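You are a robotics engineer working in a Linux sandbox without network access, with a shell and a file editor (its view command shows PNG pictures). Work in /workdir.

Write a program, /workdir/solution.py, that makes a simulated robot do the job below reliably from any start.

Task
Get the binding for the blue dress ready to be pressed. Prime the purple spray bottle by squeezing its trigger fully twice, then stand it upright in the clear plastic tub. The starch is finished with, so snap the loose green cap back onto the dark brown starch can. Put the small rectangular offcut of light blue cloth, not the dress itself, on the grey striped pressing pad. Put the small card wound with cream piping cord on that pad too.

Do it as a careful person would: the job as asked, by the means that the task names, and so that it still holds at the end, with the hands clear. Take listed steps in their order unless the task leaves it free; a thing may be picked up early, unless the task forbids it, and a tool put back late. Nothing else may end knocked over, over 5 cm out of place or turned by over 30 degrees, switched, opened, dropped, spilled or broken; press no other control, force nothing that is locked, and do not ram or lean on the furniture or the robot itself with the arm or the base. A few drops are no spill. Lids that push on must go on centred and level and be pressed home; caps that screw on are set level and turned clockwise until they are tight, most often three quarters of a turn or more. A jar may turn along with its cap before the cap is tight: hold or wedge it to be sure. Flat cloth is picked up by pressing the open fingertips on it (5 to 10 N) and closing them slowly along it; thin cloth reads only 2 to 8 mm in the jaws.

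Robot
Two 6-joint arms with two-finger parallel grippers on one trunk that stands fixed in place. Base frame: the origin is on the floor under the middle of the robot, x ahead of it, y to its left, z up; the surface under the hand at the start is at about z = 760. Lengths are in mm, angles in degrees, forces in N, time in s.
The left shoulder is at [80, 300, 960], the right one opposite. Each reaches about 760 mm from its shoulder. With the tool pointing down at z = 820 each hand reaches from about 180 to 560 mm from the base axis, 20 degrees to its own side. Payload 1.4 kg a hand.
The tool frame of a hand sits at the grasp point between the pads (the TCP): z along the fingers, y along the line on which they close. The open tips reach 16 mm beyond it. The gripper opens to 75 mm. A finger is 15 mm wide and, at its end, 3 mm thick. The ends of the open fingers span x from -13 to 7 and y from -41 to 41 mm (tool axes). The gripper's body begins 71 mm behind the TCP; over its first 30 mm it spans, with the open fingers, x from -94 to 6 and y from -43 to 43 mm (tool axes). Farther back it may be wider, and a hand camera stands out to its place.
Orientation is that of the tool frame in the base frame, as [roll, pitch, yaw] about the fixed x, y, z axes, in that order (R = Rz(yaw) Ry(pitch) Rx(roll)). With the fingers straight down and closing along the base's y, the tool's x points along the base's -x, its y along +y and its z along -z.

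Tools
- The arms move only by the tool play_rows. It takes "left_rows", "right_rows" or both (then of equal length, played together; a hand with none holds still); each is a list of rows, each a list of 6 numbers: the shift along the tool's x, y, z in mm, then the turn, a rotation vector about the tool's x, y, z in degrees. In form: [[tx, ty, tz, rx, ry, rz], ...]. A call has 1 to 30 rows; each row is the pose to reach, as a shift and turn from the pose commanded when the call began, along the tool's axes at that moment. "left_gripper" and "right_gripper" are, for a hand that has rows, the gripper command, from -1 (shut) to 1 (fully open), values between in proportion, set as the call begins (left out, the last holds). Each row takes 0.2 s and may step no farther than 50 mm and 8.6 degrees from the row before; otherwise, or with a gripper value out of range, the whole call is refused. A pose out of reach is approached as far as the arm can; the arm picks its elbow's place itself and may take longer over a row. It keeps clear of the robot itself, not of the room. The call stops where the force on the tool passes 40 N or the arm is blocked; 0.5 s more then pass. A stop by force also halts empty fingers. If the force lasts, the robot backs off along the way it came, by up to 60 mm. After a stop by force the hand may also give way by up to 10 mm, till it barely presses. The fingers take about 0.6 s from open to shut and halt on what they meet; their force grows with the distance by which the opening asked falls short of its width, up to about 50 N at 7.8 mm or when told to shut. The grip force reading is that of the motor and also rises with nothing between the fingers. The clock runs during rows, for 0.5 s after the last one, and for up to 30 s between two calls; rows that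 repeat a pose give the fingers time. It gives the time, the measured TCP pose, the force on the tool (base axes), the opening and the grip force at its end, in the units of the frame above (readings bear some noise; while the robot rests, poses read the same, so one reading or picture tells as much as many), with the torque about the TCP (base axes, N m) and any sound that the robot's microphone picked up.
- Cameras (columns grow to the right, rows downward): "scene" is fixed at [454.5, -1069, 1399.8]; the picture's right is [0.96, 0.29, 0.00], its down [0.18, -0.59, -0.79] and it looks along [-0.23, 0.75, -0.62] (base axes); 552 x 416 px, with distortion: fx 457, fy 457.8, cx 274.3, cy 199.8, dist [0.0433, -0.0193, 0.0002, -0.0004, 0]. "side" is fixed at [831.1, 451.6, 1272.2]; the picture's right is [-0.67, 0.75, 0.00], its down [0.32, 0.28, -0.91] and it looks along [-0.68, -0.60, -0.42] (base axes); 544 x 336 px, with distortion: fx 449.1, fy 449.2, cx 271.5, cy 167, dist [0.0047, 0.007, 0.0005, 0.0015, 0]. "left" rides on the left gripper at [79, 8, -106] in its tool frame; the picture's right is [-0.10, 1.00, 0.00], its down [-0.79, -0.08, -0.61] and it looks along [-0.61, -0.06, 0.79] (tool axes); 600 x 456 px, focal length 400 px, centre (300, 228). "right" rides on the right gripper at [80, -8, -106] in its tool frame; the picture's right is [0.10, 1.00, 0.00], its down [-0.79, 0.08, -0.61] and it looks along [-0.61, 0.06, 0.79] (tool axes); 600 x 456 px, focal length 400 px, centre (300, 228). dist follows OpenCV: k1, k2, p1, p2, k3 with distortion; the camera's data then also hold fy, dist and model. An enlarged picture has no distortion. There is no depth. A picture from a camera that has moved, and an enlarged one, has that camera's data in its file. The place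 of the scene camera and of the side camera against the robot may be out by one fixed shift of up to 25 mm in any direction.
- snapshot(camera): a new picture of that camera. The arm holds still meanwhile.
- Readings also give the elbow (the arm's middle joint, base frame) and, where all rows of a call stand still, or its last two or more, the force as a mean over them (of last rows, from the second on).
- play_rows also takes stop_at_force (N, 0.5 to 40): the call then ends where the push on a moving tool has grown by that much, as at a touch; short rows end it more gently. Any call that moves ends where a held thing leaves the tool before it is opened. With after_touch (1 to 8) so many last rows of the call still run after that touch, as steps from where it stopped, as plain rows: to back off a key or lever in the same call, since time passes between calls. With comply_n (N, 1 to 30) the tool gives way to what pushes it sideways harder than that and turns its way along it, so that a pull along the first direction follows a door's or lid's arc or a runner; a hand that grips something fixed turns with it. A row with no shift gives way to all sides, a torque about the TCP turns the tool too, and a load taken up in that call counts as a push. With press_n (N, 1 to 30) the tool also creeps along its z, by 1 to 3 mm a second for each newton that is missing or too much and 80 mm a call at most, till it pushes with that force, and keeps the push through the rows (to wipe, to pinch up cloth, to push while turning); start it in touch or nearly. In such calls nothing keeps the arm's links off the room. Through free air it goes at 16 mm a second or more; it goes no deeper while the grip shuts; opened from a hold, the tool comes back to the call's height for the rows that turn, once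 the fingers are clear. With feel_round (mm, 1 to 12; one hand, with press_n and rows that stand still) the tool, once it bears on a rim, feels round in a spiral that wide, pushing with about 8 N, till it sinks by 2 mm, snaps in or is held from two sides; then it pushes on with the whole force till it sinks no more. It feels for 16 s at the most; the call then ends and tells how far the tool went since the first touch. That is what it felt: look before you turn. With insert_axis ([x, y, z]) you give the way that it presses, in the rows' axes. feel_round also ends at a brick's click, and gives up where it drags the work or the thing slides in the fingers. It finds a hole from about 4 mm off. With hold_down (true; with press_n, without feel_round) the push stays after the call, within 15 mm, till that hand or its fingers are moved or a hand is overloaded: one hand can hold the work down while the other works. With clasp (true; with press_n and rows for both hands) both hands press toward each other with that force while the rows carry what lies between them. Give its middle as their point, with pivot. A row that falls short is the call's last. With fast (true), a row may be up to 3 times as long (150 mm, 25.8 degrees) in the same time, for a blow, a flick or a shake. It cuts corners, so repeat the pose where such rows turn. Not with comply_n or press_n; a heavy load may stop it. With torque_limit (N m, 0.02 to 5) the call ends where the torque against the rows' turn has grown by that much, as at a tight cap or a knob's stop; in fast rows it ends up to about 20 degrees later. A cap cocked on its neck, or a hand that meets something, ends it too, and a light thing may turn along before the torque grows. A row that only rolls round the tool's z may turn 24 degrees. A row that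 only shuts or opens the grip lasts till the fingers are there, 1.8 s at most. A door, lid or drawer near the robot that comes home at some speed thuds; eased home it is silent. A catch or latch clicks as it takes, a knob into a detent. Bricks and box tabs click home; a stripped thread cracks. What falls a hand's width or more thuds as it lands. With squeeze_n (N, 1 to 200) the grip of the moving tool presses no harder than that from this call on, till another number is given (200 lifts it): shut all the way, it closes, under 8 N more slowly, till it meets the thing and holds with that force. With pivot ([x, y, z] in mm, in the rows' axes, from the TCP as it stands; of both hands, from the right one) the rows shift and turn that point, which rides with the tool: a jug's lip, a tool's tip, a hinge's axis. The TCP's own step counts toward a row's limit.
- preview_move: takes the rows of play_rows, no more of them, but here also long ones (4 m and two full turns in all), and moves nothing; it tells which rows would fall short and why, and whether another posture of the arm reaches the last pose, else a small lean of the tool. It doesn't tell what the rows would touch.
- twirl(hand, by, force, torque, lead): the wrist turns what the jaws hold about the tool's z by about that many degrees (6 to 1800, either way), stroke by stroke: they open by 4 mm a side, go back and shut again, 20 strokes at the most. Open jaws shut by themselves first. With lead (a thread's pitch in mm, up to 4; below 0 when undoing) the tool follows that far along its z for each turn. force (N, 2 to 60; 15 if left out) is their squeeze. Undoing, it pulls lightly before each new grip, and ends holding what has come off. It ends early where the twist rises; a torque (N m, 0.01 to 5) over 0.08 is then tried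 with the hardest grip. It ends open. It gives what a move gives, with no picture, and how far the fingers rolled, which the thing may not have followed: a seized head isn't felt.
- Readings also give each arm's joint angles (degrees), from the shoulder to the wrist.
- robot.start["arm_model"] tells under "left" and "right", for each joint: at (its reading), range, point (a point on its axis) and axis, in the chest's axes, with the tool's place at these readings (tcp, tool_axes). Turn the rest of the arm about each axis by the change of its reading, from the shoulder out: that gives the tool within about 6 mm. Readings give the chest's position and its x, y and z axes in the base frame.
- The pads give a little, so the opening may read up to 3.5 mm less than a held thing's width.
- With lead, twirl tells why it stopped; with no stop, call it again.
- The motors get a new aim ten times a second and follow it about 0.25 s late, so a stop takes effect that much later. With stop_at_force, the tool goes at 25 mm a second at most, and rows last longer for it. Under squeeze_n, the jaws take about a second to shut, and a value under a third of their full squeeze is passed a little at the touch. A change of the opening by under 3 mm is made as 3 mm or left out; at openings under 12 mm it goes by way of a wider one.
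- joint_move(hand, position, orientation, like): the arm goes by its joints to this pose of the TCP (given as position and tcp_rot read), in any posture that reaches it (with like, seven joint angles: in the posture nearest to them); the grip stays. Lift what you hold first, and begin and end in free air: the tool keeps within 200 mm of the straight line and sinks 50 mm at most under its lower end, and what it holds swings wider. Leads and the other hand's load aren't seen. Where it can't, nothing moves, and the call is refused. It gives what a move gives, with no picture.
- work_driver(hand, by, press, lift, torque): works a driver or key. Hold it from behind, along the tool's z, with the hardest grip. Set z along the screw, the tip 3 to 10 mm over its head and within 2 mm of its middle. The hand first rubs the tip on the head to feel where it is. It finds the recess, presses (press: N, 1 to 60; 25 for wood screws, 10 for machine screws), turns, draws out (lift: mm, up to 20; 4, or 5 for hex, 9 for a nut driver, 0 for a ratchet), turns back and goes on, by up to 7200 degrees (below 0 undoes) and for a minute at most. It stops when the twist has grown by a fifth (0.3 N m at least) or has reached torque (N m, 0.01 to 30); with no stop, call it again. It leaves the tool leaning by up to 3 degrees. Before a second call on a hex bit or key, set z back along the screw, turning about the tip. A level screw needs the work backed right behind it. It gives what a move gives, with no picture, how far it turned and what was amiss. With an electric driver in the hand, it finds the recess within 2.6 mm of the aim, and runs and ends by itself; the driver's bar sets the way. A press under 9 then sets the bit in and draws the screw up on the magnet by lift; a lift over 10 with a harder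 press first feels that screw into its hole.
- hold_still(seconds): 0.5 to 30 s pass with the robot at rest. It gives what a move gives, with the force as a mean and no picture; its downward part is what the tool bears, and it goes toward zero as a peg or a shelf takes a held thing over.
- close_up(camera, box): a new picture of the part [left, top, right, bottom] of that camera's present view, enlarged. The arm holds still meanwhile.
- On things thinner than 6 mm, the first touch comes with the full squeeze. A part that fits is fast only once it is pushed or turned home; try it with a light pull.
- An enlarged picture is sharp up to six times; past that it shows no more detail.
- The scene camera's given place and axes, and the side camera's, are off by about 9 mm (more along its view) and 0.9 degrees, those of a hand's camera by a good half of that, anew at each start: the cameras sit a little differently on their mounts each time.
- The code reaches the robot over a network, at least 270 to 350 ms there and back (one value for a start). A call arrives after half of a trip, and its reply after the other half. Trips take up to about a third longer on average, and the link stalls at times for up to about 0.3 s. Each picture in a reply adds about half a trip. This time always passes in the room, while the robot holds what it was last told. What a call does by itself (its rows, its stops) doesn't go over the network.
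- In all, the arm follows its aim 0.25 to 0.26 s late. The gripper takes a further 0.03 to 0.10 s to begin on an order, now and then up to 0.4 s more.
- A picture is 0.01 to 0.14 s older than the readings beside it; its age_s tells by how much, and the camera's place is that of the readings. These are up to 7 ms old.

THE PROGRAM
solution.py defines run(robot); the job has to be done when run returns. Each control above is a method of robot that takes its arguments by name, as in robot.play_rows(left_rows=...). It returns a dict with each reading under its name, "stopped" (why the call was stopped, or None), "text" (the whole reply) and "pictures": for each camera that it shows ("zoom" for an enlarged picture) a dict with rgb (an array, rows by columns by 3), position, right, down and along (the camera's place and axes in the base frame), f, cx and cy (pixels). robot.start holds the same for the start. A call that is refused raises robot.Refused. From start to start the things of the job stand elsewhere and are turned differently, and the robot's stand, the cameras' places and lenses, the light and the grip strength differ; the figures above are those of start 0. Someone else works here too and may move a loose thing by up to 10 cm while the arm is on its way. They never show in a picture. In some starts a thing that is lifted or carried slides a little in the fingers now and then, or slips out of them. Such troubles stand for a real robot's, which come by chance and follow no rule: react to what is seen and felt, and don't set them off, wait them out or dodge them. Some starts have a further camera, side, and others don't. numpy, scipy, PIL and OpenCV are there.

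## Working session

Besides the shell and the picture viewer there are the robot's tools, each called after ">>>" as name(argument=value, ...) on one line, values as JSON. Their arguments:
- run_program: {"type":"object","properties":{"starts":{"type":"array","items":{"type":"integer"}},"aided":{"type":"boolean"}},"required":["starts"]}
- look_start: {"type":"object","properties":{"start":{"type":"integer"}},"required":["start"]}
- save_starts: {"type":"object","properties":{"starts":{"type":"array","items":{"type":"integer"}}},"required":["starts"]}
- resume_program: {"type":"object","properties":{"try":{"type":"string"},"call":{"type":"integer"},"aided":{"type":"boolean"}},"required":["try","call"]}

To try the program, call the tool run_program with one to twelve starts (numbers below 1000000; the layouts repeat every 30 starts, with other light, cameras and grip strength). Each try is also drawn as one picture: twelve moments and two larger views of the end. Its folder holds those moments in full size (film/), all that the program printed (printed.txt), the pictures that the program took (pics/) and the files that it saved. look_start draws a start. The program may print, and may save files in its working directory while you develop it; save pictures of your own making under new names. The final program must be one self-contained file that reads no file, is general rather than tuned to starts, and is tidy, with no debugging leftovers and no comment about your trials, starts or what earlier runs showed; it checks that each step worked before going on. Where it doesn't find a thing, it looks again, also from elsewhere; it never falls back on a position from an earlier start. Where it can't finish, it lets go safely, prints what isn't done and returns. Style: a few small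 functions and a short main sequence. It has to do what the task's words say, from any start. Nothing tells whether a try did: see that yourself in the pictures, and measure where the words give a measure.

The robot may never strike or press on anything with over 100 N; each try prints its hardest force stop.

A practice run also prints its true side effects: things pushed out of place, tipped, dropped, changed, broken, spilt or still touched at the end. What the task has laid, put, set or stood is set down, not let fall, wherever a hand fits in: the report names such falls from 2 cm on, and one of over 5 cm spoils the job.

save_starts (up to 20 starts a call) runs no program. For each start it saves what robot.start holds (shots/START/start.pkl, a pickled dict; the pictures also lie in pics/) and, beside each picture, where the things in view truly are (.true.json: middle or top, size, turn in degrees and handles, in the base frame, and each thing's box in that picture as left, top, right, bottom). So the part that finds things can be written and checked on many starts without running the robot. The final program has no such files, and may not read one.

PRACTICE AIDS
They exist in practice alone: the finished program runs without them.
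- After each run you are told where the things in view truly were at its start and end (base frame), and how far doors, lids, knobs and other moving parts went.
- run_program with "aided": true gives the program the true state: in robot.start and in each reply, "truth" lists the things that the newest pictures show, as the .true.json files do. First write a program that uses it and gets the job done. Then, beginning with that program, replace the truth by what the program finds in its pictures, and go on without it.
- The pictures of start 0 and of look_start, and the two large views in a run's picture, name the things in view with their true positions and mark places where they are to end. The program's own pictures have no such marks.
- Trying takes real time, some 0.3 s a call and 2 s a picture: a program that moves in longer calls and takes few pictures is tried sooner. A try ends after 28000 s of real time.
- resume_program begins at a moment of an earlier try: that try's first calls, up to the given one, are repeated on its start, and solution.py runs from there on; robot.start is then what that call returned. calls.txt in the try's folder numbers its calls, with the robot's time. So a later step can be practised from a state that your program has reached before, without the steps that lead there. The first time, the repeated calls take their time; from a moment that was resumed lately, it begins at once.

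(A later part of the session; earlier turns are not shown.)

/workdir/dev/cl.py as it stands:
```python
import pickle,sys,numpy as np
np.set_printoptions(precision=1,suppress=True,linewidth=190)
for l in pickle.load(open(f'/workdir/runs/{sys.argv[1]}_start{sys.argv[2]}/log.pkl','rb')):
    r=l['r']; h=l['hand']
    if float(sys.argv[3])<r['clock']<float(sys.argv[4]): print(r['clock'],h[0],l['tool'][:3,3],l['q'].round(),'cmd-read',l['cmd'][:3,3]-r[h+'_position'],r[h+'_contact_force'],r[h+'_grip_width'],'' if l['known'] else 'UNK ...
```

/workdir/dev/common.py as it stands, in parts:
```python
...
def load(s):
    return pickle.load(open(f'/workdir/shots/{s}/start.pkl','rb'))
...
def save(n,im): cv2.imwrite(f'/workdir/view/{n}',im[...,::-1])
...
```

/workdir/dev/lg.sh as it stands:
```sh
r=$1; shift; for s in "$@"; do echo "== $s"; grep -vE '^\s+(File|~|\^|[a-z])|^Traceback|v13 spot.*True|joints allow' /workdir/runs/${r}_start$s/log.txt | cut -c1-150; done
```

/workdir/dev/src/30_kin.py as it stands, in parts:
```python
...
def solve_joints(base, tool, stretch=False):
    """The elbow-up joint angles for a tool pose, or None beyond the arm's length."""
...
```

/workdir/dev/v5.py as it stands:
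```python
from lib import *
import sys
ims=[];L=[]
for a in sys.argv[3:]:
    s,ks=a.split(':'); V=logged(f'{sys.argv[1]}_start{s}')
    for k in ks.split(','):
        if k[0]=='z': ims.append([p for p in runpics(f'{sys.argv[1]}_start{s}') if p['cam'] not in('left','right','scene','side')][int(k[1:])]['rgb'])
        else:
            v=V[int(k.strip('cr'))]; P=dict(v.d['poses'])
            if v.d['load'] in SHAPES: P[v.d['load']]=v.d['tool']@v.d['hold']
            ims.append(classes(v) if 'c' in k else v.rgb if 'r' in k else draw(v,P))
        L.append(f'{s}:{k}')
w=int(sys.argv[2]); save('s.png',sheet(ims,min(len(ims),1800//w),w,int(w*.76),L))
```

```bash
cd /workdir/dev; bash lg.sh 016 61 63 64 67 78 | grep -E '==|plan cap|TRUE|press|snap|TROUB' | cut -c1-150; python cl.py 016 63 12 30; python cl.py 016 78 12 30
```

```text
== 61
0 plan cap right tilt 10 [  64.   65.  -40.  -25.    9. -101.] [343.   22.3 866. ] y0 l0.0
43 TRUE cap-seat [ 0.  0. 11.] belief [ 0.1  0.2 12.5] hold [-0.4  0.4  5. ] {'tilt': 0, 'foot_top_z': [878.0, 912.0]}
47   press 3 [0.3 0.4 0.7] [-0.9 -1.8  2.5] 43.5
48   press 6 [-0.4  0.4  0.5] [1.8 1.4 6.2] 43.5
50   press 10 [-0.6  0.   0.2] [ 0.7  2.1 10.8] 43.5
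51    heard: snap
51   press 14 [-1.9 -1.4 -0.7] [-0.6 -1.8 13.4] 43.5
== 63
0 plan cap right tilt 5 [ 62.  52. -16. -39.  -7. -54.] [ 262.8 -102.6  866. ] y-60 l0.0
52 TRUE cap-seat [1.7 1.  9. ] belief [ 1.8 -0.2 12.2] hold [ 0.1  0.5 -2.5] {'tilt': 1, 'foot_top_z': [876.0, 911.0]}
56   press 3 [-0.1 -0.4  1.2] [1.3 1.  4.2] 43.6
58   press 6 [-0.2 -0.4  0.7] [-1.6 -2.9  5.2] 43.6
59   press 10 [-0.3 -0.2  0.6] [0.6 0.  9.3] 43.6
60    heard: snap
60   press 14 [-0.8 -0.3 -0.2] [ 0.8 -0.2 12.2] 43.6
== 64
0 plan cap right tilt 15 [ 58.  48. -10. -44. -13. -58.] [271.9 -79.3 866. ] y-30 l0.0
46 TRUE cap-seat [-0.  2. 10.] belief [-1.1  1.9 12. ] hold [-0.2  0.2  0.9] {'tilt': 1, 'foot_top_z': [876.0, 911.0]}
50   press 3 [0.9 0.4 1.2] [2.2 2.4 3.3] 43.6
52   press 6 [0.8 0.3 0.7] [0.  0.2 5.7] 43.6
53   press 10 [0.7 0.2 0.5] [-0.5  0.2  9.8] 43.6
55    heard: snap
55   press 14 [ 0.8  0.3 -0.2] [ 1.3  2.4 14.7] 43.6
== 67
0 plan cap left tilt 25 [-36.  20.  40. -86.  10.  25.] [378.    8.7 866. ] y15 l0.0
47 TRUE cap-seat [ 0.  0. 12.] belief [-0.4 -0.1 12.6] hold [-0.1 -0.1 -1.4] {'tilt': 3, 'foot_top_z': [877.0, 914.0]}
51   press 3 [ 0.  -0.3  0.7] [-0.3  0.6  4.1] 43.5
52   press 6 [-0.3 -0.3 -0.1] [-3.1  3.   4.9] 43.5
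54   press 10 [-0.8  0.1 -0.3] [-0.5 -0.3  9.8] 43.5
55    heard: snap
55   press 14 [-1.9  0.5 -0.2] [ 1.3 -2.  13.7] 43.5
== 78
0 plan cap right tilt 15 [ 50.  61. -35. -32. -15. -67.] [367.9  -5.9 866. ] y-45 l0.0
49 TRUE cap-seat [ 1.   0.3 10. ] belief [-0.3 -0.  11.4] hold [ 0.  -0.1 -1.1] {'tilt': 0, 'foot_top_z': [877.0, 912.0]}
53   press 3 [-0.1  0.1  0.7] [2.4 2.6 4.2] 43.7
55   press 6 [-0.3 -0.1  0.3] [-3.4 -3.4  6.1] 43.7
56   press 10 [-0.4 -0.1  0.2] [-1.1 -1.2  9.2] 43.7
58    heard: snap
58   press 14 [-0.8 -0.1 -0.3] [-1.4  0.  11.9] 43.7
12.7 r [295.3  80.8 844.3] [ 61.  46. -21. -29.  -7. -55.] cmd-read [ 0.  -2.1 -3.2] [-0.6, -0.1, 0.2] 65.9   
14.8 r [295.   80.  829.6] [ 61.  47. -18. -32.  -7. -55.] cmd-read [-0.6 -1.8 -7.8] [-0.8, -0.8, 1.8] 65.9   
17.4 r [293.7  83.1 783.3] [ 61.  51. -15. -40.  -7. -55.] cmd-read [-2.  -1.9 -6.1] [-1.0, -2.3, 0.6] 65.9   
18.9 r [291.   81.7 783.1] [ 62.  52. -16. -39.  -7. -54.] cmd-read [-1.6  0.5 -2.5] [-1.8, -5.1, 0.3] 65.9   
19.9 r [291.2  85.1 782.3] [ 62.  51. -16. -40.  -7. -54.] cmd-read [-0.7  0.2  2. ] [0.4, -1.6, -1.3] 65.9   
20.9 r [289.1  81.  780.8] [ 62.  51. -15. -39.  -7. -54.] cmd-read [0.7 0.1 3.7] [3.0, 6.4, -2.2] 65.9   
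22.0 r [289.5  81.7 782.2] [ 62.  51. -15. -39.  -7. -54.] cmd-read [2.4 3.2 3.9] [-2.0, -2.7, -1.6] 65.9   
23.0 r [291.8  86.1 782.5] [ 62.  52. -16. -40.  -7. -54.] cmd-read [1.1 1.6 2.7] [-0.3, 0.9, -1.5] 65.9   
24.0 r [288.9  80.6 781.6] [ 62.  51. -15. -39.  -7. -54.] cmd-read [0.7 0.8 4.8] [2.7, 4.9, -1.1] 65.9   
25.1 r [290.6  83.9 784.6] [ 62.  51. -16. -39.  -7. -54.] cmd-read [ 1.   1.3 -1.1] [-2.5, -2.9, 0.1] 65.9   
27.5 r [290.7  84.  784.7] [ 62.  51. -16. -39.  -7. -54.] cmd-read [ 0.8  1.4 -1.2] [-1.3, -2.5, 0.3] 40.3   
13.1 r [397.3  67.9 845.2] [ 48.  57. -42. -21. -15. -69.] cmd-read [-0.4 -0.2 -4.2] [-6.4, -5.2, -1.3] 65.9   
15.4 r [396.6  73.6 823.3] [ 48.  59. -40. -24. -15. -69.] cmd-read [-2.8 -1.1 -5.8] [-7.6, -9.4, -0.7] 65.9   
18.1 r [389.9  82.2 779.2] [ 50.  62. -36. -32. -15. -68.] cmd-read [-2.5  0.  -5.2] [-3.4, -5.0, 1.4] 65.9   
19.6 r [389.4  84.  779.9] [ 50.  62. -37. -31. -15. -67.] cmd-read [-2.6  0.1 -2.4] [-5.4, -6.6, 0.0] 65.9   
20.6 r [388.9  87.3 781.4] [ 50.  62. -38. -31. -14. -67.] cmd-read [-1.8 -0.1  0.9] [1.7, 0.4, 0.1] 65.9   
21.7 r [386.5  84.4 776. ] [ 50.  62. -36. -32. -14. -67.] cmd-read [-0.1  0.4  4.9] [6.2, 5.8, -0.3] 65.9   
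22.7 r [385.7  83.3 777.2] [ 50.  62. -37. -31. -15. -67.] cmd-read [0.9 3.1 8.7] [-3.8, -4.0, -1.6] 65.9   
23.7 r [389.8  88.2 783. ] [ 50.  62. -38. -32. -14. -67.] cmd-read [0.7 1.3 5.3] [6.9, 6.8, -1.2] 65.9   
24.8 r [384.9  82.3 776.7] [ 50.  62. -36. -32. -15. -67.] cmd-read [ 0.1 -0.   2.1] [-2.0, -1.3, -0.6] 65.9   
25.8 r [386.5  84.3 779.7] [ 50.  62. -37. -31. -15. -67.] cmd-read [1.6 1.2 2.1] [-6.2, -7.5, -0.6] 65.9   
28.2 r [387.4  85.4 781.8] [ 50.  62. -37. -31. -14. -67.] cmd-read [ 0.9  0.  -0.1] [-1.4, -1.8, -0.2] 40.6   
```

```bash
cd /workdir/dev; cat > s1.py <<'E'
from lib import *
import matplotlib; matplotlib.use('Agg'); import matplotlib.pyplot as plt
E
python s1.py 2>&1 | tail -1; cat > s1.py <<'E'
from lib import *
im=np.full((900,1800,3),255,np.uint8); rng=np.random.default_rng(0)
for j in range(6):
    c=np.array([300+600*(j%3),225+450*(j//3)])
    for t in np.arange(-1.5,1.6,.5): cv2.line(im,tuple(np.int32(c+(t*180,-215))),tuple(np.int32(c+(t*180,215))),(200,200,200) if t else (0,0,0)); abs(t)<1.1 and cv2.line(im,tuple(np.int32(c+(-280,t*180))),tuple(np.int32(c+(280,t*180))),(200,200,200) if t else (0,0,0))
for d in sorted(glob.glob('/workdir/runs/015*')):
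    L=pickle.load(open(d+'/log.pkl','rb'))
    for h in ('left','right'):
        col=rng.integers(0,220,3).tolist(); base=np.array([60,300 if h=='left' else -300,960.]); M=[l for l in L if l['hand']==h]
        for a,b in zip(M,M[1:]):
            if b['r']['clock']-a['r']['clock']<1.25 and b['known'] and b['r'][h+'_grip_width']>50:
                qc=solve_joints(base,b['cmd'],True); e=qc-a['q']; m=b['q']-a['q']
                for j in range(6): cv2.circle(im,(int(300+600*(j%3)+180*np.clip(e[j],-1.6,1.6)),int(225+450*(j//3)-180*np.clip(m[j],-1.2,1.2))),2,col,-1)
save('s.png',im)
E
python s1.py
```

```text
ModuleNotFoundError: No module named 'matplotlib'
```

View /workdir/view/s.png

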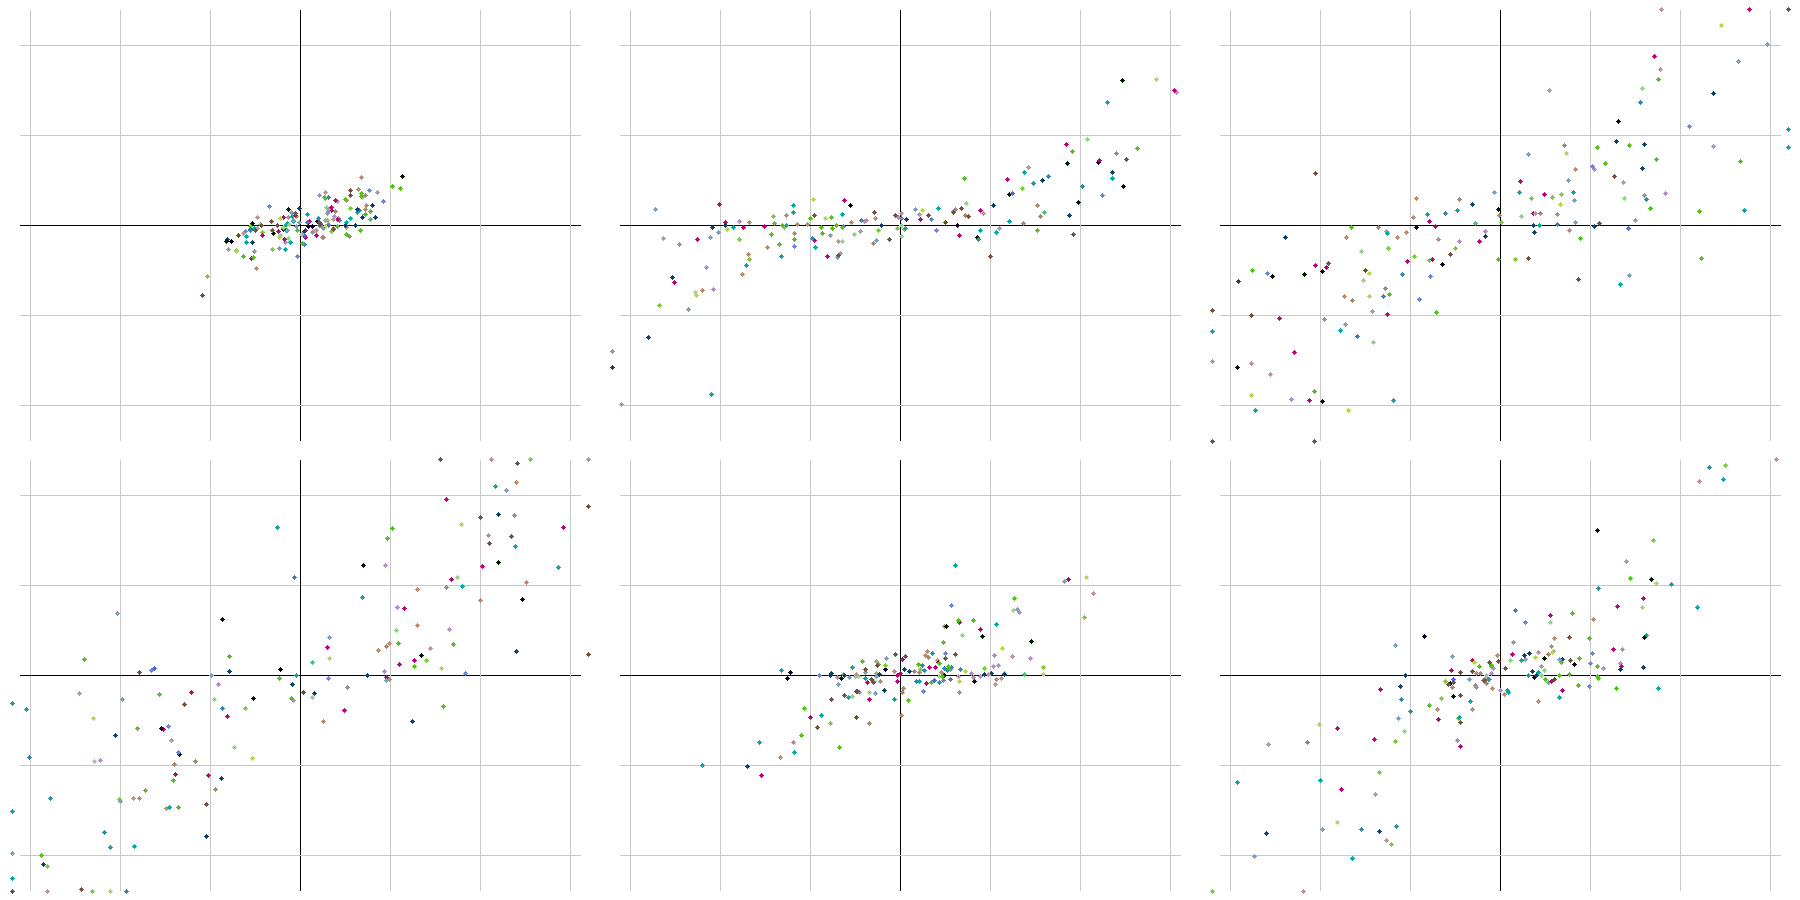

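```bash
cd /workdir/dev; bash lg.sh 015 61 87 | awk '/==/{p=0;print} /## lay_offcut/{p=1} p' | uniq | cut -c1-130; python v5.py 015 450 61:96,97,98,100 87:80,81,83,85
```

```text
== 61
643 ## lay_offcut True
643 TROUBLE in plan_move no hand can move the card from where it is
643 plan card left tilt 28 [-22.  35.  28. -81.  22. -89.] [527.   56.4 760. ] y169 l0.0
656 v97 glance left card True [443.7  57.  758.5] y173 l0.1 (40, 41)
660 v98 glance left card True [441.2  56.9 759.8] y172 l0.0 (19, 19)
677 v100 spot card 2 True [522.   32.5 760. ] y154 l0.0
677 TROUBLE in plan_move no hand can move the card from where it is
683 v102 spot card 2 True [522.8  33.7 760. ] y155 l0.0
683 v102 spot pad 2 False 
691 v104 spot pad 2 True [ 489.6 -258.4  760. ] y0 l0.0
691 TROUBLE in plan_move no hand can move the card from where it is
691 plan card right tilt 44 [ 22.  63. -31. -50. -40. -38.] [522.8  83.7 760. ] y155 l0.0
707 v105 glance right card True [525.5  34.2 758.6] y176 l0.0 (24, 32)
707 TROUBLE in reach_for the arm does not reach that far
715 v107 spot card 2 True [523.2  34.5 760. ] y154 l0.0
715 v107 spot pad 2 False 
723 v109 spot pad 2 True [ 489.3 -256.7  760. ] y-0 l0.0
723 TROUBLE in plan_move no hand can move the card from where it is
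723 plan card right tilt 44 [ 22.  63. -31. -50. -40. -38.] [523.2  84.5 760. ] y154 l0.0
736 v110 glance right card True [527.   35.1 758.4] y172 l0.0 (22, 33)
736 TROUBLE in reach_for the arm does not reach that far
743 v112 spot card 2 True [523.1  34.3 760. ] y154 l0.0
743 v112 spot pad 2 False 
751 v114 spot pad 2 True [ 489.5 -257.2  760. ] y-0 l0.0
751 TROUBLE in plan_move no hand can move the card from where it is
751 plan card right tilt 44 [ 22.  63. -31. -50. -40. -38.] [523.1  84.3 760. ] y154 l0.0
764 v115 glance right card True [526.4  34.4 759. ] y173 l0.0 (19, 30)
764 TROUBLE in reach_for the arm does not reach that far
771 v117 spot card 2 True [522.6  34.4 760. ] y154 l0.0
771 v117 spot pad 2 False 
779 v119 spot pad 2 True [ 489.8 -257.7  760. ] y-0 l0.0
779 TROUBLE in plan_move no hand can move the card from where it is
779 plan card right tilt 44 [ 22.  63. -31. -50. -40. -38.] [522.6  84.4 760. ] y154 l0.0
792 v120 glance right card True [526.3  33.4 759.3] y172 l0.0 (21, 30)
792 TROUBLE in reach_for the arm does not reach that far
792 ## lay_card False
796 end; cpu 81
== 87
539 ## lay_offcut True
539 TROUBLE in plan_move no hand can move the card from where it is
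539 plan card right tilt 0 [ 23.  56. -23. -36.  -1.  77.] [485.9  40.1 760. ] y-0 l0.0
549 v78 glance right card True [485.4 -38.7 758.3] y-2 l0.1 (60, 70)
554 v79 glance right card True [484.8 -39.7 757.3] y-2 l0.0 (72, 81)
575 v81 spot card 2 False 
591 v83 spot card 4 True [483.5  43.8 760. ] y1 l0.0
591 plan card right tilt 20 [ 41.  65. -41. -42.  11.  34.] [ 455.1 -279.8  781. ] y1 l0.0
601 v84 glance right card True [487.   43.6 757.1] y1 l0.1 (61, 70)
606 v85 glance right card True [486.3  43.4 757.6] y0 l0.1 (38, 64)
616   grip 59.5 11.8
623 v86 hold card 59.5 [ 6.7 -0.3 26.1] [ 454.1 -279.3  787.4] y1 l0.9 (29, 49)
626 v86 hold card 59.5 [ 6.7 -0.3 26.1] [ 455.7 -279.8  777.2] y1 l0.2 
644 v88 spot card 2 True [ 454.5 -281.2  777.5] y2 l0.0
644 v88 spot pad 2 True [ 528.3 -317.5  760. ] y-1 l0.0
644 ## lay_card True
651 end; cpu 57
```

View /workdir/view/s.png

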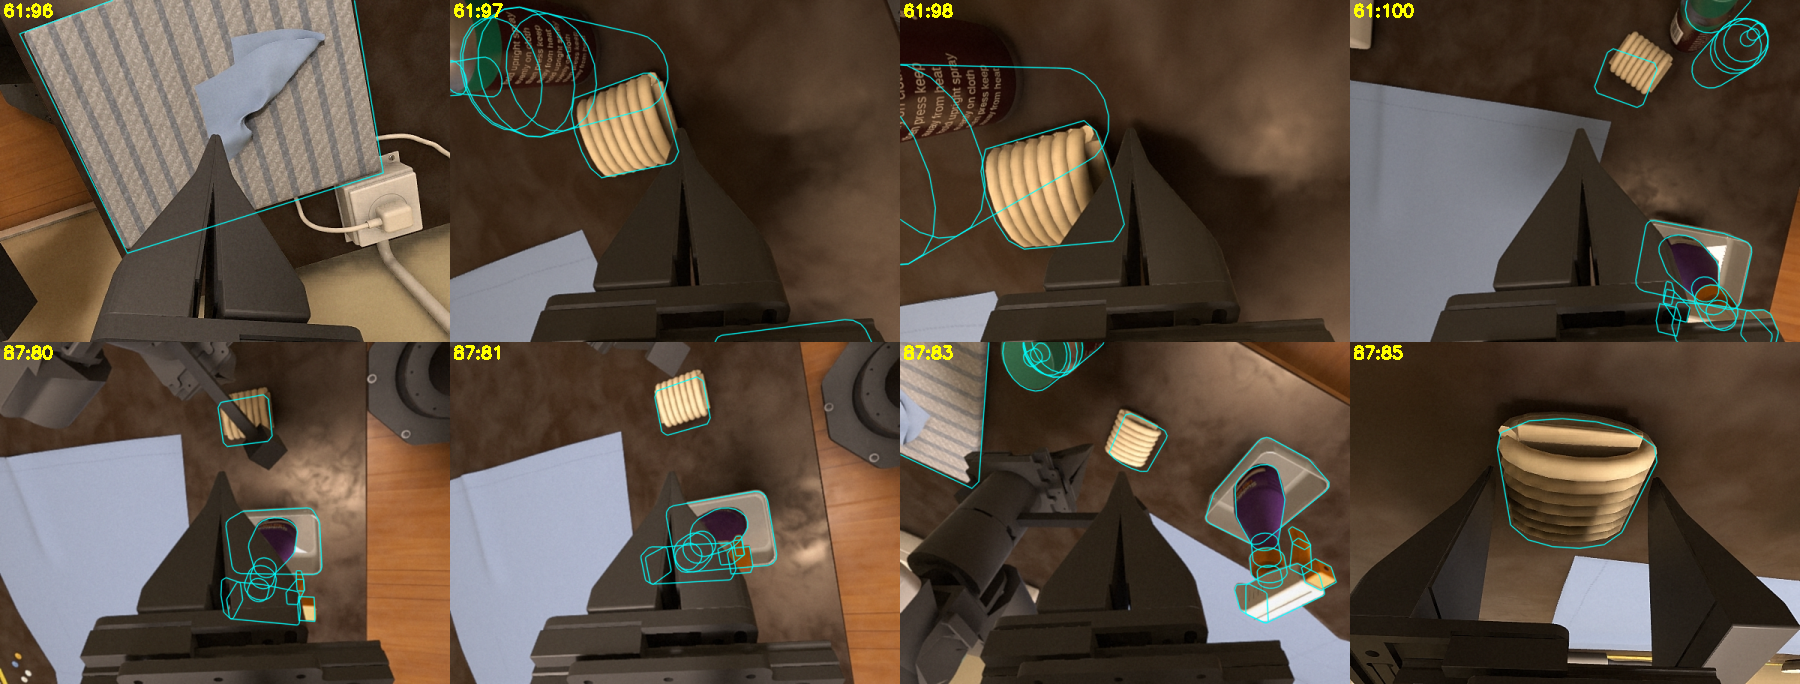

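```bash
cd /workdir/dev; ls; wc -l src/*; cat src/80_handle.py
```

```text
ba0.py
ba_005_start11.pkl
ba_005_start3.pkl
ba_005_start4.pkl
c1.py
c2.py
c3.py
c4.py
c5.py
c6.py
c7.py
c8.py
cal.pkl
cl.py
common.py
ed.py
f1.py
f2.py
f3.py
fake.py
fit0.py
g1.py
g2.py
g3.py
g4.py
g5.py
g6.py
k1.py
k2.py
k3.py
k4.py
kin.py
kin0.py
lg.sh
lib.py
lt.sh
m.pkl
m1.py
mk.py
pf.sh
r1.py
s1.py
src
t1.py
t2.py
t3.py
t4.py
t5.py
top.py
true_cams.pkl
true_mounts.pkl
v1.py
v2.py
v3.py
v4.py
v5.py
x_aid.py
x_dbg.py
x_sq.py
x_survey.py
x_t.py
   95 src/10_geom.py
   96 src/20_shapes.py
   92 src/30_kin.py
  174 src/40_arm.py
  122 src/50_plan.py
  107 src/60_view.py
   71 src/70_calib.py
  197 src/75_find.py
  101 src/78_look.py
  227 src/80_handle.py
   66 src/90_bottle.py
   54 src/92_cap.py
   96 src/94_pad.py
   83 src/99_main.py
 1581 total
# ---------------------------------------------------------------- taking, carrying and setting down

STANDOFF = 65.0
LEAST_STRAIN = 7.4
# The tool's pose in the thing's frame, the opening to come in with, the thing's width there, the squeeze, a cost.
Grasp = namedtuple("Grasp", "tool opening width squeeze cost")


def backed_off(tool, by=STANDOFF):
    return tool @ shift(z=-by)


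def strain(room, arm, tool, opening, ignore, lift=0.0):
    """The cost of reaching in to this pose: low where the joints and the hand have room, else infinite."""
    path = arm.reach_all([backed_off(tool), backed_off(tool, STANDOFF / 2), tool, shift(z=lift) @ tool])
    if path is None:
        return math.inf
    gap = min(room.clearance(arm, joints, opening, (*ignore, "table"), parked=True) for joints in path)
    spare = min(freedom(joints) for joints in path)
    return math.inf if gap < 5 else 150 / min(gap, 30) + 60 / min(spare, 25)


def plan_move(room, name, grasps, goals, lift, onto=()):
    """The arm, the grasp and the goal with which the thing is moved most easily. Goals are (pose, cost)."""
    start = room.poses[name]
    options = [(grasp.cost + strain(room, arm, start @ grasp.tool, grasp.opening, [name], lift), arm, grasp)
               for arm in room.arms for grasp in grasps]
    least, plan = math.inf, None
    for cost, arm, grasp in sorted(options, key=lambda option: option[0]):
        for goal, extra in goals:
            if cost + extra + LEAST_STRAIN < least and (joints := arm.reach(goal @ grasp.tool)) is not None:
                total = (cost + extra + (np.abs(joints - arm.reach(start @ grasp.tool)).max() / 80) ** 2
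                         + strain(room, arm, goal @ grasp.tool, grasp.opening, [name, *onto], lift))
                if total < least and (not lift or carrying_route(
                        room, arm, name, inverse(grasp.tool), start, shift(z=lift) @ goal, 60)):
                    least, plan = total, (arm, grasp, goal)
    if plan is None:
        raise Blocked(f"no hand can move the {name} from where it is")
    return plan


def reach_for(room, name, planner):
    """Bring an open hand round the thing, looking on the way whether it is still there. Gives the plan."""
    for _ in range(4):
        plan = planner()
        arm, grasp = plan[:2]
        room.park(room.other(arm))
        room.travel(arm, arm.reach(backed_off(room.poses[name] @ grasp.tool)))
        arm.set_grip(grasp.opening)
        if (seen := glance(room, arm, name)) is not None:
            tool = seen @ grasp.tool
            arm.slide(backed_off(tool, 45))
            if arm.slide(tool, 35) and (seen := glance(room, arm, name)) is not None:
                arm.settle(seen @ grasp.tool)
                return plan
            arm.slide(backed_off(tool))
        locate(room, name)
    raise Trouble(f"the hand did not get round the {name}")


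def let_go(room, arm, opening=FULL_OPENING):
    """Open the fingers and draw the hand back."""
    if arm.lift:
        arm.press(0)
    if arm.load in SHAPES:
        room.poses[arm.load] = upright(arm.tool @ arm.hold)
    arm.load = None
    arm.set_grip(opening)
    for by in (STANDOFF, STANDOFF / 2):
        if arm.reach(backed_off(arm.tool, by), spare=0) is not None:
            return arm.slide(backed_off(arm.tool, by), 60)


def pick_up(room, name, planner):
    """Close a hand on the thing. Gives the plan."""
    plan = reach_for(room, name, planner)
    arm, grasp = plan[:2]
    if abs(arm.set_grip(0, grasp.squeeze) - grasp.width) > 6:
        let_go(room, arm, grasp.opening)
        raise Trouble(f"the fingers missed the {name}")
    arm.load, arm.grasp, arm.hold, arm.held_at = name, grasp, inverse(grasp.tool), arm.opening
    arm.origin = room.poses[name]
    arm.lift, arm.bearing = WEIGHTS[name], apply(arm.hold, (0, 0, OUTLINES[name].high[2] / 3))
    return plan


def check_hold(room, arm, view=None):
    """Make sure that the load is still in the fingers and, given a view, see how far it has slid in them."""
    name = arm.load
    if arm.opening < arm.held_at / 2:
        pose = upright(arm.tool @ arm.hold)
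        room.poses[name] = shift(z=ground(room.poses, place(pose)) - pose[2, 3]) @ pose
        arm.load, arm.lift = None, 0.0
        raise Trouble(f"the {name} slipped out of the fingers")
    if view:
        pose, agree, count = fit(name, arm.tool @ inverse(arm.grasp.tool), [view], room.besides(name), HELD)
        if agree > 0.3 * (count + 10):
            arm.hold = inverse(arm.tool) @ pose
    room.poses[name] = arm.tool @ arm.hold


def carrying_route(room, arm, name, hold, start, goal, tries):
    """A low and clear path in joint angles that takes a held thing from start to goal, or None."""
    twist = to_row(inverse(start) @ goal)[3:]

    def stop(share, twist, offset):
        pose = start @ from_row(np.r_[0, 0, 0, share * twist])
        pose[:3, 3] += share * (place(goal) - place(start)) + offset
        return pose

    def gap(pose, joints):
        return min(room.gap_to_things(moved(pose, SKINS[name]), [name]),
                   room.clearance(arm, joints, OUTLINES[name].high[1] * 2, [name, "table"], parked=True))

    def way(daring):
        far_round = length(twist) > 110 and room.random.uniform() < 0.5
        around = twist * (1 - 360 / length(twist)) if far_round else twist
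        aside = room.random.normal(0, 150 * daring, (3, 3)).clip(-120, 120) * (1, 1, 0) * (room.random.uniform() < 0.6)
        tops = [stop(share, around, offset) for share, offset in zip((0, 0.5, 1), aside * [[0.3], [1], [0.3]])]
        for top, share in zip(tops, (room.random.uniform(), 1, room.random.uniform())):
            top[2, 3] = max(top[2, 3], start[2, 3] + 18 + share * 200 * daring)
        stops = [start, shift(z=18) @ start, *tops, goal]
        return [pose for a, b in zip(stops, stops[1:]) for pose in between(a, b)]

    ends = [(pose, arm.reach(pose @ inverse(hold), spare=0)) for pose in (start, goal)]
    if any(joints is None for _, joints in ends):
        return None
    ends = [(place(pose), gap(pose, joints) - 2) for pose, joints in ends]
    for daring in np.linspace(0, 1, tries):
        poses = way(daring)
        path = arm.reach_all([pose @ inverse(hold) for pose in poses], spare=1)
        needs = [min(16 - 11 * daring, *(least + 0.1 * length(place(pose) - end) for end, least in ends)) for pose in poses]
        if path and all(gap(poses[k], path[k]) >= needs[k] for k in room.random.permutation(len(path))):
            return path
    return None


def carry(room, arm, goal):
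    """Take the load to this pose and see how it sits in the fingers there."""
    room.park(room.other(arm))
    path = carrying_route(room, arm, arm.load, arm.hold, arm.tool @ arm.hold, goal, 600)
    if path is None:
        raise Trouble(f"there is no clear way for the {arm.load}")
    arrived = arm.follow(path, 90)
    check_hold(room, arm, View(room, arm))
    if not arrived:
        raise Trouble(f"the arm was stopped while it carried the {arm.load}")


def hover(room, arm, target, goal, offset):
    """Carry the load to that offset from its goal on the target, following the target if it was moved. Gives the goal."""
    for _ in range(3):
        on_target = inverse(room.poses[target]) @ goal
        carry(room, arm, shift(*offset) @ goal)
        if glance(room, arm, target) is None:
            locate(room, target)
            room.park(room.other(arm))
        before, goal = goal, room.poses[target] @ on_target
        if length(place(goal) - place(before)) < 20:
            return goal
    raise Trouble(f"the {target} does not stay in its place")


def set_down(room, arm, goal, opening):
    """Lower the load from straight above until it stands in this pose, and let go."""
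    above = shift(z=max(8.0, (arm.tool @ arm.hold)[2, 3] - goal[2, 3])) @ goal @ inverse(arm.hold)
    arm.slide(above, 40)
    arm.settle(above, 2, place(arm.hold))
    arm.slide(shift(z=-4) @ goal @ inverse(arm.hold), 40)
    check_hold(room, arm)
    if apply(arm.tool @ arm.hold, OUTLINES[arm.load].points)[:, 2].min() > goal[2, 3] + 12:
        arm.slide(above, 40)
        raise Trouble(f"the {arm.load} came down on something else")
    let_go(room, arm, opening)


def free_places(room, name, around, distances):
    """Upright poses for the thing on bare table at these distances from a place, none of them nearer the table's edge."""
    for distance, angle in itertools.product(distances, range(0, 360, 30)):
        x, y, _ = around + apply(turn("z", angle), (distance, 0, 0))
        pose = shift(x, y, TABLE) @ turn("z", heading(room.poses[name][:, 0]))
        if apply(inverse(room.desk), place(pose))[0] > 0 and room.gap_to_things(moved(pose, SKINS[name]), [name]) > 12:
            yield pose


def plan_nudge(room, name, grasps):
    """The arm, the shut fingers' pose and the goal for a push that makes room for a grasp."""
    start = room.poses[name]

    def cost(goal):
        if min(room.gap_to_things(moved(pose, SKINS[name]), [name]) for pose in between(start, goal)) < 4:
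            return math.inf
        strains = [grasp.cost + strain(room, arm, goal @ grasp.tool, grasp.opening, [name], 40)
                   for arm in room.arms for grasp in grasps[::5]]
        return -sum(strain ** -2.0 for strain in strains)

    for goal in sorted(free_places(room, name, place(start), (50, 80)), key=cost)[:8]:
        behind = shift(*place(start)) @ turn("z", heading(place(goal) - place(start)))
        back = apply(inverse(behind) @ start, SKINS[name][:, :3])[:, 0].min()
        pushes = [Grasp(inverse(start) @ behind @ shift(back - 13, 0, 21) @ pointing(yaw, tilt, roll), 0, 0, 0, 0)
                  for yaw in range(0, 360, 30) for tilt in (-20, 0, 20, 40) for roll in (-20, 0, 20)]
        pushes = [push for push in pushes if SHAPES[name][0].gap(moved(push.tool, hand_spheres(0))) > 3]
        try:
            arm, push, _ = plan_move(room, name, pushes, [(goal, 0)], 0)
            return arm, push, shift(*12 * behind[:3, 0]) @ goal
        except Blocked:
            continue
    raise Blocked(f"no hand can move the {name} from where it is")


def fetch(room, name, grasps, goals, lift, onto):
    """Pick up a low thing, first pushing it into the open if no hand fits round it. goals gives them when called."""
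    def planner():
        return plan_move(room, name, grasps, goals(), lift, [onto])

    try:
        return pick_up(room, name, planner)
    except Blocked:
        arm, push, goal = reach_for(room, name, lambda: plan_nudge(room, name, grasps))
        arm.slide(goal @ push.tool, 40)
        arm.slide(between(goal, room.poses[name], 10)[0] @ push.tool, 40)
        let_go(room, arm, 0)
        room.poses[name] = goal
        locate(room, name)
        return pick_up(room, name, planner)
```

```bash
cd /workdir/dev; cat src/90_bottle.py src/92_cap.py src/94_pad.py src/99_main.py
```

```text
# ---------------------------------------------------------------- the spray bottle

TRIGGER_TRAVEL = 13.0
HEAD_GRASPS = [Grasp(shift(0, 0, 186) @ pointing(yaw, tilt), 55, 24, 40, (tilt / 35) ** 2)
               for yaw in (0, 180) for tilt in range(-60, 71, 10)]
# One finger on the trigger and one behind the collar, their straight edges just below the head's tail.
TRIGGER_GRASPS = [Grasp(shift(-15.5, 0, height) @ pointing(yaw, tilt) @ shift(-7), 74, 52, 30, cost)
                  for yaw in (90, -90) for tilt, height, cost in [(-75, 152.5, 0), (-65, 151.5, 0.5), (-57, 150, 2)]]


def plan_squeeze(room, pose):
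    """The arm and the grasp for the trigger of a bottle in this pose, and their cost."""
    plans = [(arm, grasp, grasp.cost + strain(room, arm, pose @ grasp.tool, grasp.opening, ["bottle"]))
             for arm in room.arms for grasp in TRIGGER_GRASPS]
    return min(plans, key=lambda plan: plan[2])


def turn_bottle(room):
    """Set the bottle down nearby, turned so that a hand gets at its trigger."""
    here, tub = place(room.poses["bottle"]), place(room.poses["tub"])
    goals = []
    for share, yaw in itertools.product((0, 0.15, 0.3), range(0, 360, 15)):
        pose = shift(*(here + share * (tub - here))[:2], TABLE) @ turn("z", yaw)
        if share == 0 or room.gap_to_things(spheres(place(pose) + 25 * UP, 32), ["bottle"]) > 25:
            goals.append((pose, plan_squeeze(room, pose)[2] + 10 * share))
    arm, grasp, goal = pick_up(room, "bottle", lambda: plan_move(room, "bottle", HEAD_GRASPS, goals, 20))
    carry(room, arm, shift(z=18) @ goal)
    set_down(room, arm, goal, grasp.opening)
    if glance(room, arm, "bottle") is None:
        locate(room, "bottle")


def prime_bottle(room):
    def planner():
        if plan_squeeze(room, room.poses["bottle"])[2] > 16:
            turn_bottle(room)
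        plan = plan_squeeze(room, room.poses["bottle"])
        if math.isinf(plan[2]):
            raise Trouble("no hand gets at the trigger")
        return plan

    arm, grasp, _ = reach_for(room, "bottle", planner)
    while room.squeezes < 2:
        arm.listen()
        room.squeezes += (full := abs(arm.set_grip(0, grasp.squeeze) - grasp.width) < 1.5 or "click" in arm.listen())
        arm.set_grip(grasp.opening, 20)
        room.poses["bottle"] = room.poses["bottle"] @ shift(-TRIGGER_TRAVEL / 2)
        if (seen := glance(room, arm, "bottle")) is None or not full:
            break
        arm.settle(seen @ grasp.tool)
    let_go(room, arm)
    if room.squeezes < 2:
        raise Trouble("the trigger did not go all the way")


def stow_bottle(room):
    def planner():
        goals = [(room.poses["tub"] @ shift(z=TUB_FLOOR) @ turn("z", yaw), abs(wrap(yaw, 180)) / 20)
                 for yaw in range(0, 360, 15)]
        return plan_move(room, "bottle", HEAD_GRASPS, goals, 68)

    locate(room, "tub")
    arm, grasp, goal = pick_up(room, "bottle", planner)
    set_down(room, arm, hover(room, arm, "tub", goal, 62 * UP), grasp.opening)


# ---------------------------------------------------------------- the cap

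CAP_GRASPS = [Grasp(shift(z=22) @ pointing(yaw, tilt) @ shift(3), 66, 42, 25, abs(tilt - 15) / 10)
              for yaw in range(0, 360, 15) for tilt in (-10, 5, 15, 25)]


def centre_cap(room, arm, seat, aside):
    """Bring the held cap from beside the can to just over its rim, by what the hand sees. Gives its seat."""
    views = []
    for offset in (aside, aside * (0.5, 0.5, 1), 42 * UP, 14 * UP):
        arm.slide(shift(*offset) @ seat @ inverse(arm.hold), 40)
        views.append(View(room, arm))
        check_hold(room, arm, views[-1])
        views[-1].hide("cap", room.poses["cap"])
        can = glance(room, arm, "can", views)
        if can is not None:
            seat = shift(*apply(can, CAP_SEAT * UP)) @ turn("z", heading(seat[:, 0]))
    arm.settle(shift(z=12) @ seat @ inverse(arm.hold), 0.8, place(arm.hold))
    return seat


def press_cap(arm, seat):
    """Set the cap on the rim and press harder and harder; True once it snaps on."""
    arm.listen()
    arm.slide(seat @ inverse(arm.hold), 15)
    for force in (3, 6, 10, 14, 18, 22, 26):
        miss = place(arm.tool @ arm.hold) - place(seat)
        if length(miss[:2]) > 6 or not -16 < miss[2] < 8:
            break
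        arm.press(force, arm.reach(shift(z=miss[2] - 1) @ seat @ inverse(arm.hold), spare=-1))
        if "snap" in arm.listen():
            return True
    return False


def cap_can(room):
    def seats():
        return [(room.poses["can"] @ shift(z=CAP_SEAT) @ turn("z", yaw), 0) for yaw in range(0, 360, 15)]

    arm, grasp, seat = fetch(room, "cap", CAP_GRASPS, seats, 45, "can")
    away = turn("z", heading((seat @ grasp.tool)[:, 0]) + 180)
    asides = [apply(away, (by, 0, 45)) for by in (50, 35, 20, 0)]
    aside = min(asides, key=lambda offset: math.isinf(strain(room, arm, shift(*offset) @ seat @ grasp.tool, 45, [])))
    seat = hover(room, arm, "can", seat, aside)
    for _ in range(3):
        seat = centre_cap(room, arm, seat, aside)
        if press_cap(arm, seat):
            room.snapped = True
            return let_go(room, arm, grasp.opening)
        arm.press(0)
        arm.slide(shift(z=45) @ seat @ inverse(arm.hold), 40)
    raise Trouble("the cap did not snap on")


# ---------------------------------------------------------------- the offcut and the card

PINCH = 40.0
# Across the cord, not across the card's edges.
CARD_GRASPS = [Grasp(shift(along, 0, 21) @ pointing(yaw + skew, tilt) @ shift(3), FULL_OPENING, 59, 12,
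                     abs(tilt) / 20 + abs(along) / 9 + abs(skew) / 4)
               for yaw in (0, 180) for skew in (-12, 0, 12) for along in (-14, 0, 14) for tilt in range(-30, 51, 10)]


def pad_spots(room, margin):
    """Places on the pad that are at least that far from its edges."""
    x, y, z = OUTLINES["pad"].high - (margin, margin, 0)
    return apply(room.poses["pad"], box(np.linspace(-x, x, 7), np.linspace(-y, y, 5), [z]))


def touching(point, yaw, tilt):
    """The tool's pose with the lowest edge of its fingertips at this point."""
    return shift(*point) @ pointing(yaw, tilt) @ shift(-7, 0, -FINGERTIP)


def plan_pinch(room):
    """The arm and its poses for pinching the offcut near its leading edge and for leaving it on the pad."""
    cloth, centre = room.offcut, room.offcut.mean(0)
    goal = min(pad_spots(room, 135), key=lambda point: length(point - centre))
    way = (goal - centre) * (1, 1, 0) / length(goal - centre)
    options = []
    for point, arm, swing, tilt in itertools.product(cloth[::11], room.arms, (-25, 0, 25), (5, 15, 25, 35, 45)):
        yaw = heading(point - arm.base) + swing
        cost = ((cloth - point) @ way).max() / 6 + length(np.cross(point - centre, way)) / 20 + tilt / 6 + abs(swing) / 20
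        options.append((cost, arm, point, yaw, tilt))
    least, plan = math.inf, None
    for cost, arm, point, yaw, tilt in sorted(options, key=lambda option: option[0]):
        start, end = touching(point, yaw, tilt), touching(goal + way * length(point - centre), yaw, tilt)
        under = apply(shift(*point) @ turn("z", yaw), box((-14, 14), (-PINCH / 2 - 10, 0, PINCH / 2 + 10), [0]))
        cost += cdist(under, cloth).min(1).clip(3).mean() * 4
        if cost + LEAST_STRAIN < least:
            cost += max(strain(room, arm, start, PINCH, [], 45), strain(room, arm, end, PINCH, ["pad"], 45))
            if cost < least:
                least, plan = cost, (arm, start, end)
    if plan is None:
        raise Trouble("no hand gets at the offcut")
    return plan


def offcut_in_place(room, arm):
    """Whether this hand sees the offcut where it was."""
    blue = evidence([View(room, arm)], room.poses, "blue", np.median(room.offcut[:, 2]) - TABLE + 2)
    away = cdist(MAP[blue != 0][:, :2], room.offcut[:, :2]).min(1)
    agree = (blue[blue != 0] > 0) == (away < 3)
    say('offcut in place', (away < 3).sum(), agree[away < 30].mean())
    return (away < 3).sum() > 60 and agree[away < 30].mean() > 0.8


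def pinch_offcut(room):
    """Press the open fingertips on the offcut and close them along it. Gives the arm and where to take it."""
    arm, start, end = plan_pinch(room)
    say('pinch', arm.name, pp(start), pp(end), arm.reach(start))
    room.park(room.other(arm))
    room.travel(arm, arm.reach(shift(z=45) @ start))
    arm.set_grip(PINCH)
    if not offcut_in_place(room, arm):
        raise Trouble("the offcut is not where it was")
    arm.slide(shift(z=-7) @ start, 40)
    arm.bearing = np.array([7, 0, FINGERTIP])
    arm.press(8)
    arm.set_grip(0, 7)
    arm.load, arm.held_at = "offcut", arm.set_grip(0, 40)
    arm.press(0)
    return arm, end


def lay_offcut(room):
    arm, end = pinch_offcut(room)
    above = shift(z=25) @ end
    arm.slide(shift(z=above[2, 3] - arm.tool[2, 3]) @ arm.tool, 40)
    if arm.opening < 0.6 or not arm.slide(above, 60):
        raise Trouble("the offcut did not stay in the fingers")
    arm.slide(shift(z=2) @ end, 40)
    let_go(room, arm, PINCH + 10)
    room.offcut = room.offcut + place(room.poses["pad"]) - room.offcut.mean(0)


def lay_card(room):
    def cost(point):
        free = min(length(room.offcut - point).min(), inset(room.poses["pad"], point) - 10)
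        return max(0, 70 - free) / 4 + length(point - place(room.poses["card"])) / 100

    def goals():
        return [(shift(*point) @ turn("z", heading(room.poses["card"][:, 0]) + yaw), cost(point) + abs(yaw) / 60)
                for point in sorted(pad_spots(room, 70), key=cost)[:12] for yaw in range(-90, 91, 30)]

    arm, grasp, goal = fetch(room, "card", CARD_GRASPS, goals, 30, "pad")
    carry(room, arm, shift(z=16) @ goal)
    set_down(room, arm, goal, grasp.opening)


# ---------------------------------------------------------------- the job

def primed(room):
    return room.squeezes >= 2


def stowed(room):
    return ground(room.poses, place(room.poses["bottle"])) == TABLE + TUB_FLOOR


def capped(room):
    return room.snapped and length(place(room.poses["cap"]) - apply(room.poses["can"], CAP_SEAT * UP)) < 8


def offcut_on_pad(room):
    return (inset(room.poses["pad"], room.offcut) > 0).mean() > 0.97


def card_on_pad(room):
    return inset(room.poses["pad"], place(room.poses["card"])) > 40


# Each step: what it is for, how it is done, how it is checked, and the things to look at for that.
STEPS = [("priming the spray bottle", prime_bottle, primed, ["bottle"]),
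         ("standing the spray bottle in the tub", stow_bottle, stowed, ["bottle", "tub"]),
         ("capping the starch can", cap_can, capped, ["cap", "can"]),
         ("putting the offcut on the pad", lay_offcut, offcut_on_pad, ["offcut", "pad"]),
         ("putting the card of cord on the pad", lay_card, card_on_pad, ["card", "pad"])]


def put_back(room, arm):
    """Set the load down where it came from, or on bare table near there."""
    for goal in [arm.origin, *itertools.islice(free_places(room, arm.load, place(arm.origin), (50, 100)), 6)]:
        with contextlib.suppress(Trouble):
            if arm.load:
                carry(room, arm, shift(z=16) @ goal)
                set_down(room, arm, goal, arm.grasp.opening)


def free_hands(room):
    for arm in room.arms:
        with contextlib.suppress(Trouble, room.robot.Refused):
            if arm.load in SHAPES:
                put_back(room, arm)
            if arm.load or room.clearance(arm, arm.joints) < 15:
                let_go(room, arm, min(FULL_OPENING, arm.opening + 25) if arm.load else arm.opening)


def look_again(room, names):
    views = locate(room, names[0])
    for name in names[1:]:
        if not spot(room, name, views):
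            locate(room, name)


def achieve(room, step, done, names):
    """Try a step until the pictures show that it has worked; False if it never does."""
    for attempt in range(5):
        try:
            if attempt:
                look_again(room, names)
            if not done(room):
                step(room)
                look_again(room, names)
            if done(room):
                return True
        except (Trouble, room.robot.Refused) as trouble:
            print(f"Trouble: {trouble}.")
            free_hands(room)
    return False


def run(robot):
    room = Room(robot)
    try:
        survey(room)
        undone = [title for title, *step in STEPS if not achieve(room, *step)]
    except (Trouble, robot.Refused) as trouble:
        print(f"Trouble: {trouble}.")
        undone = [title for title, *_ in STEPS]
    for arm in room.arms:
        room.park(arm)
    print(f"Not done: {'; '.join(undone)}." if undone else "All done.")
```

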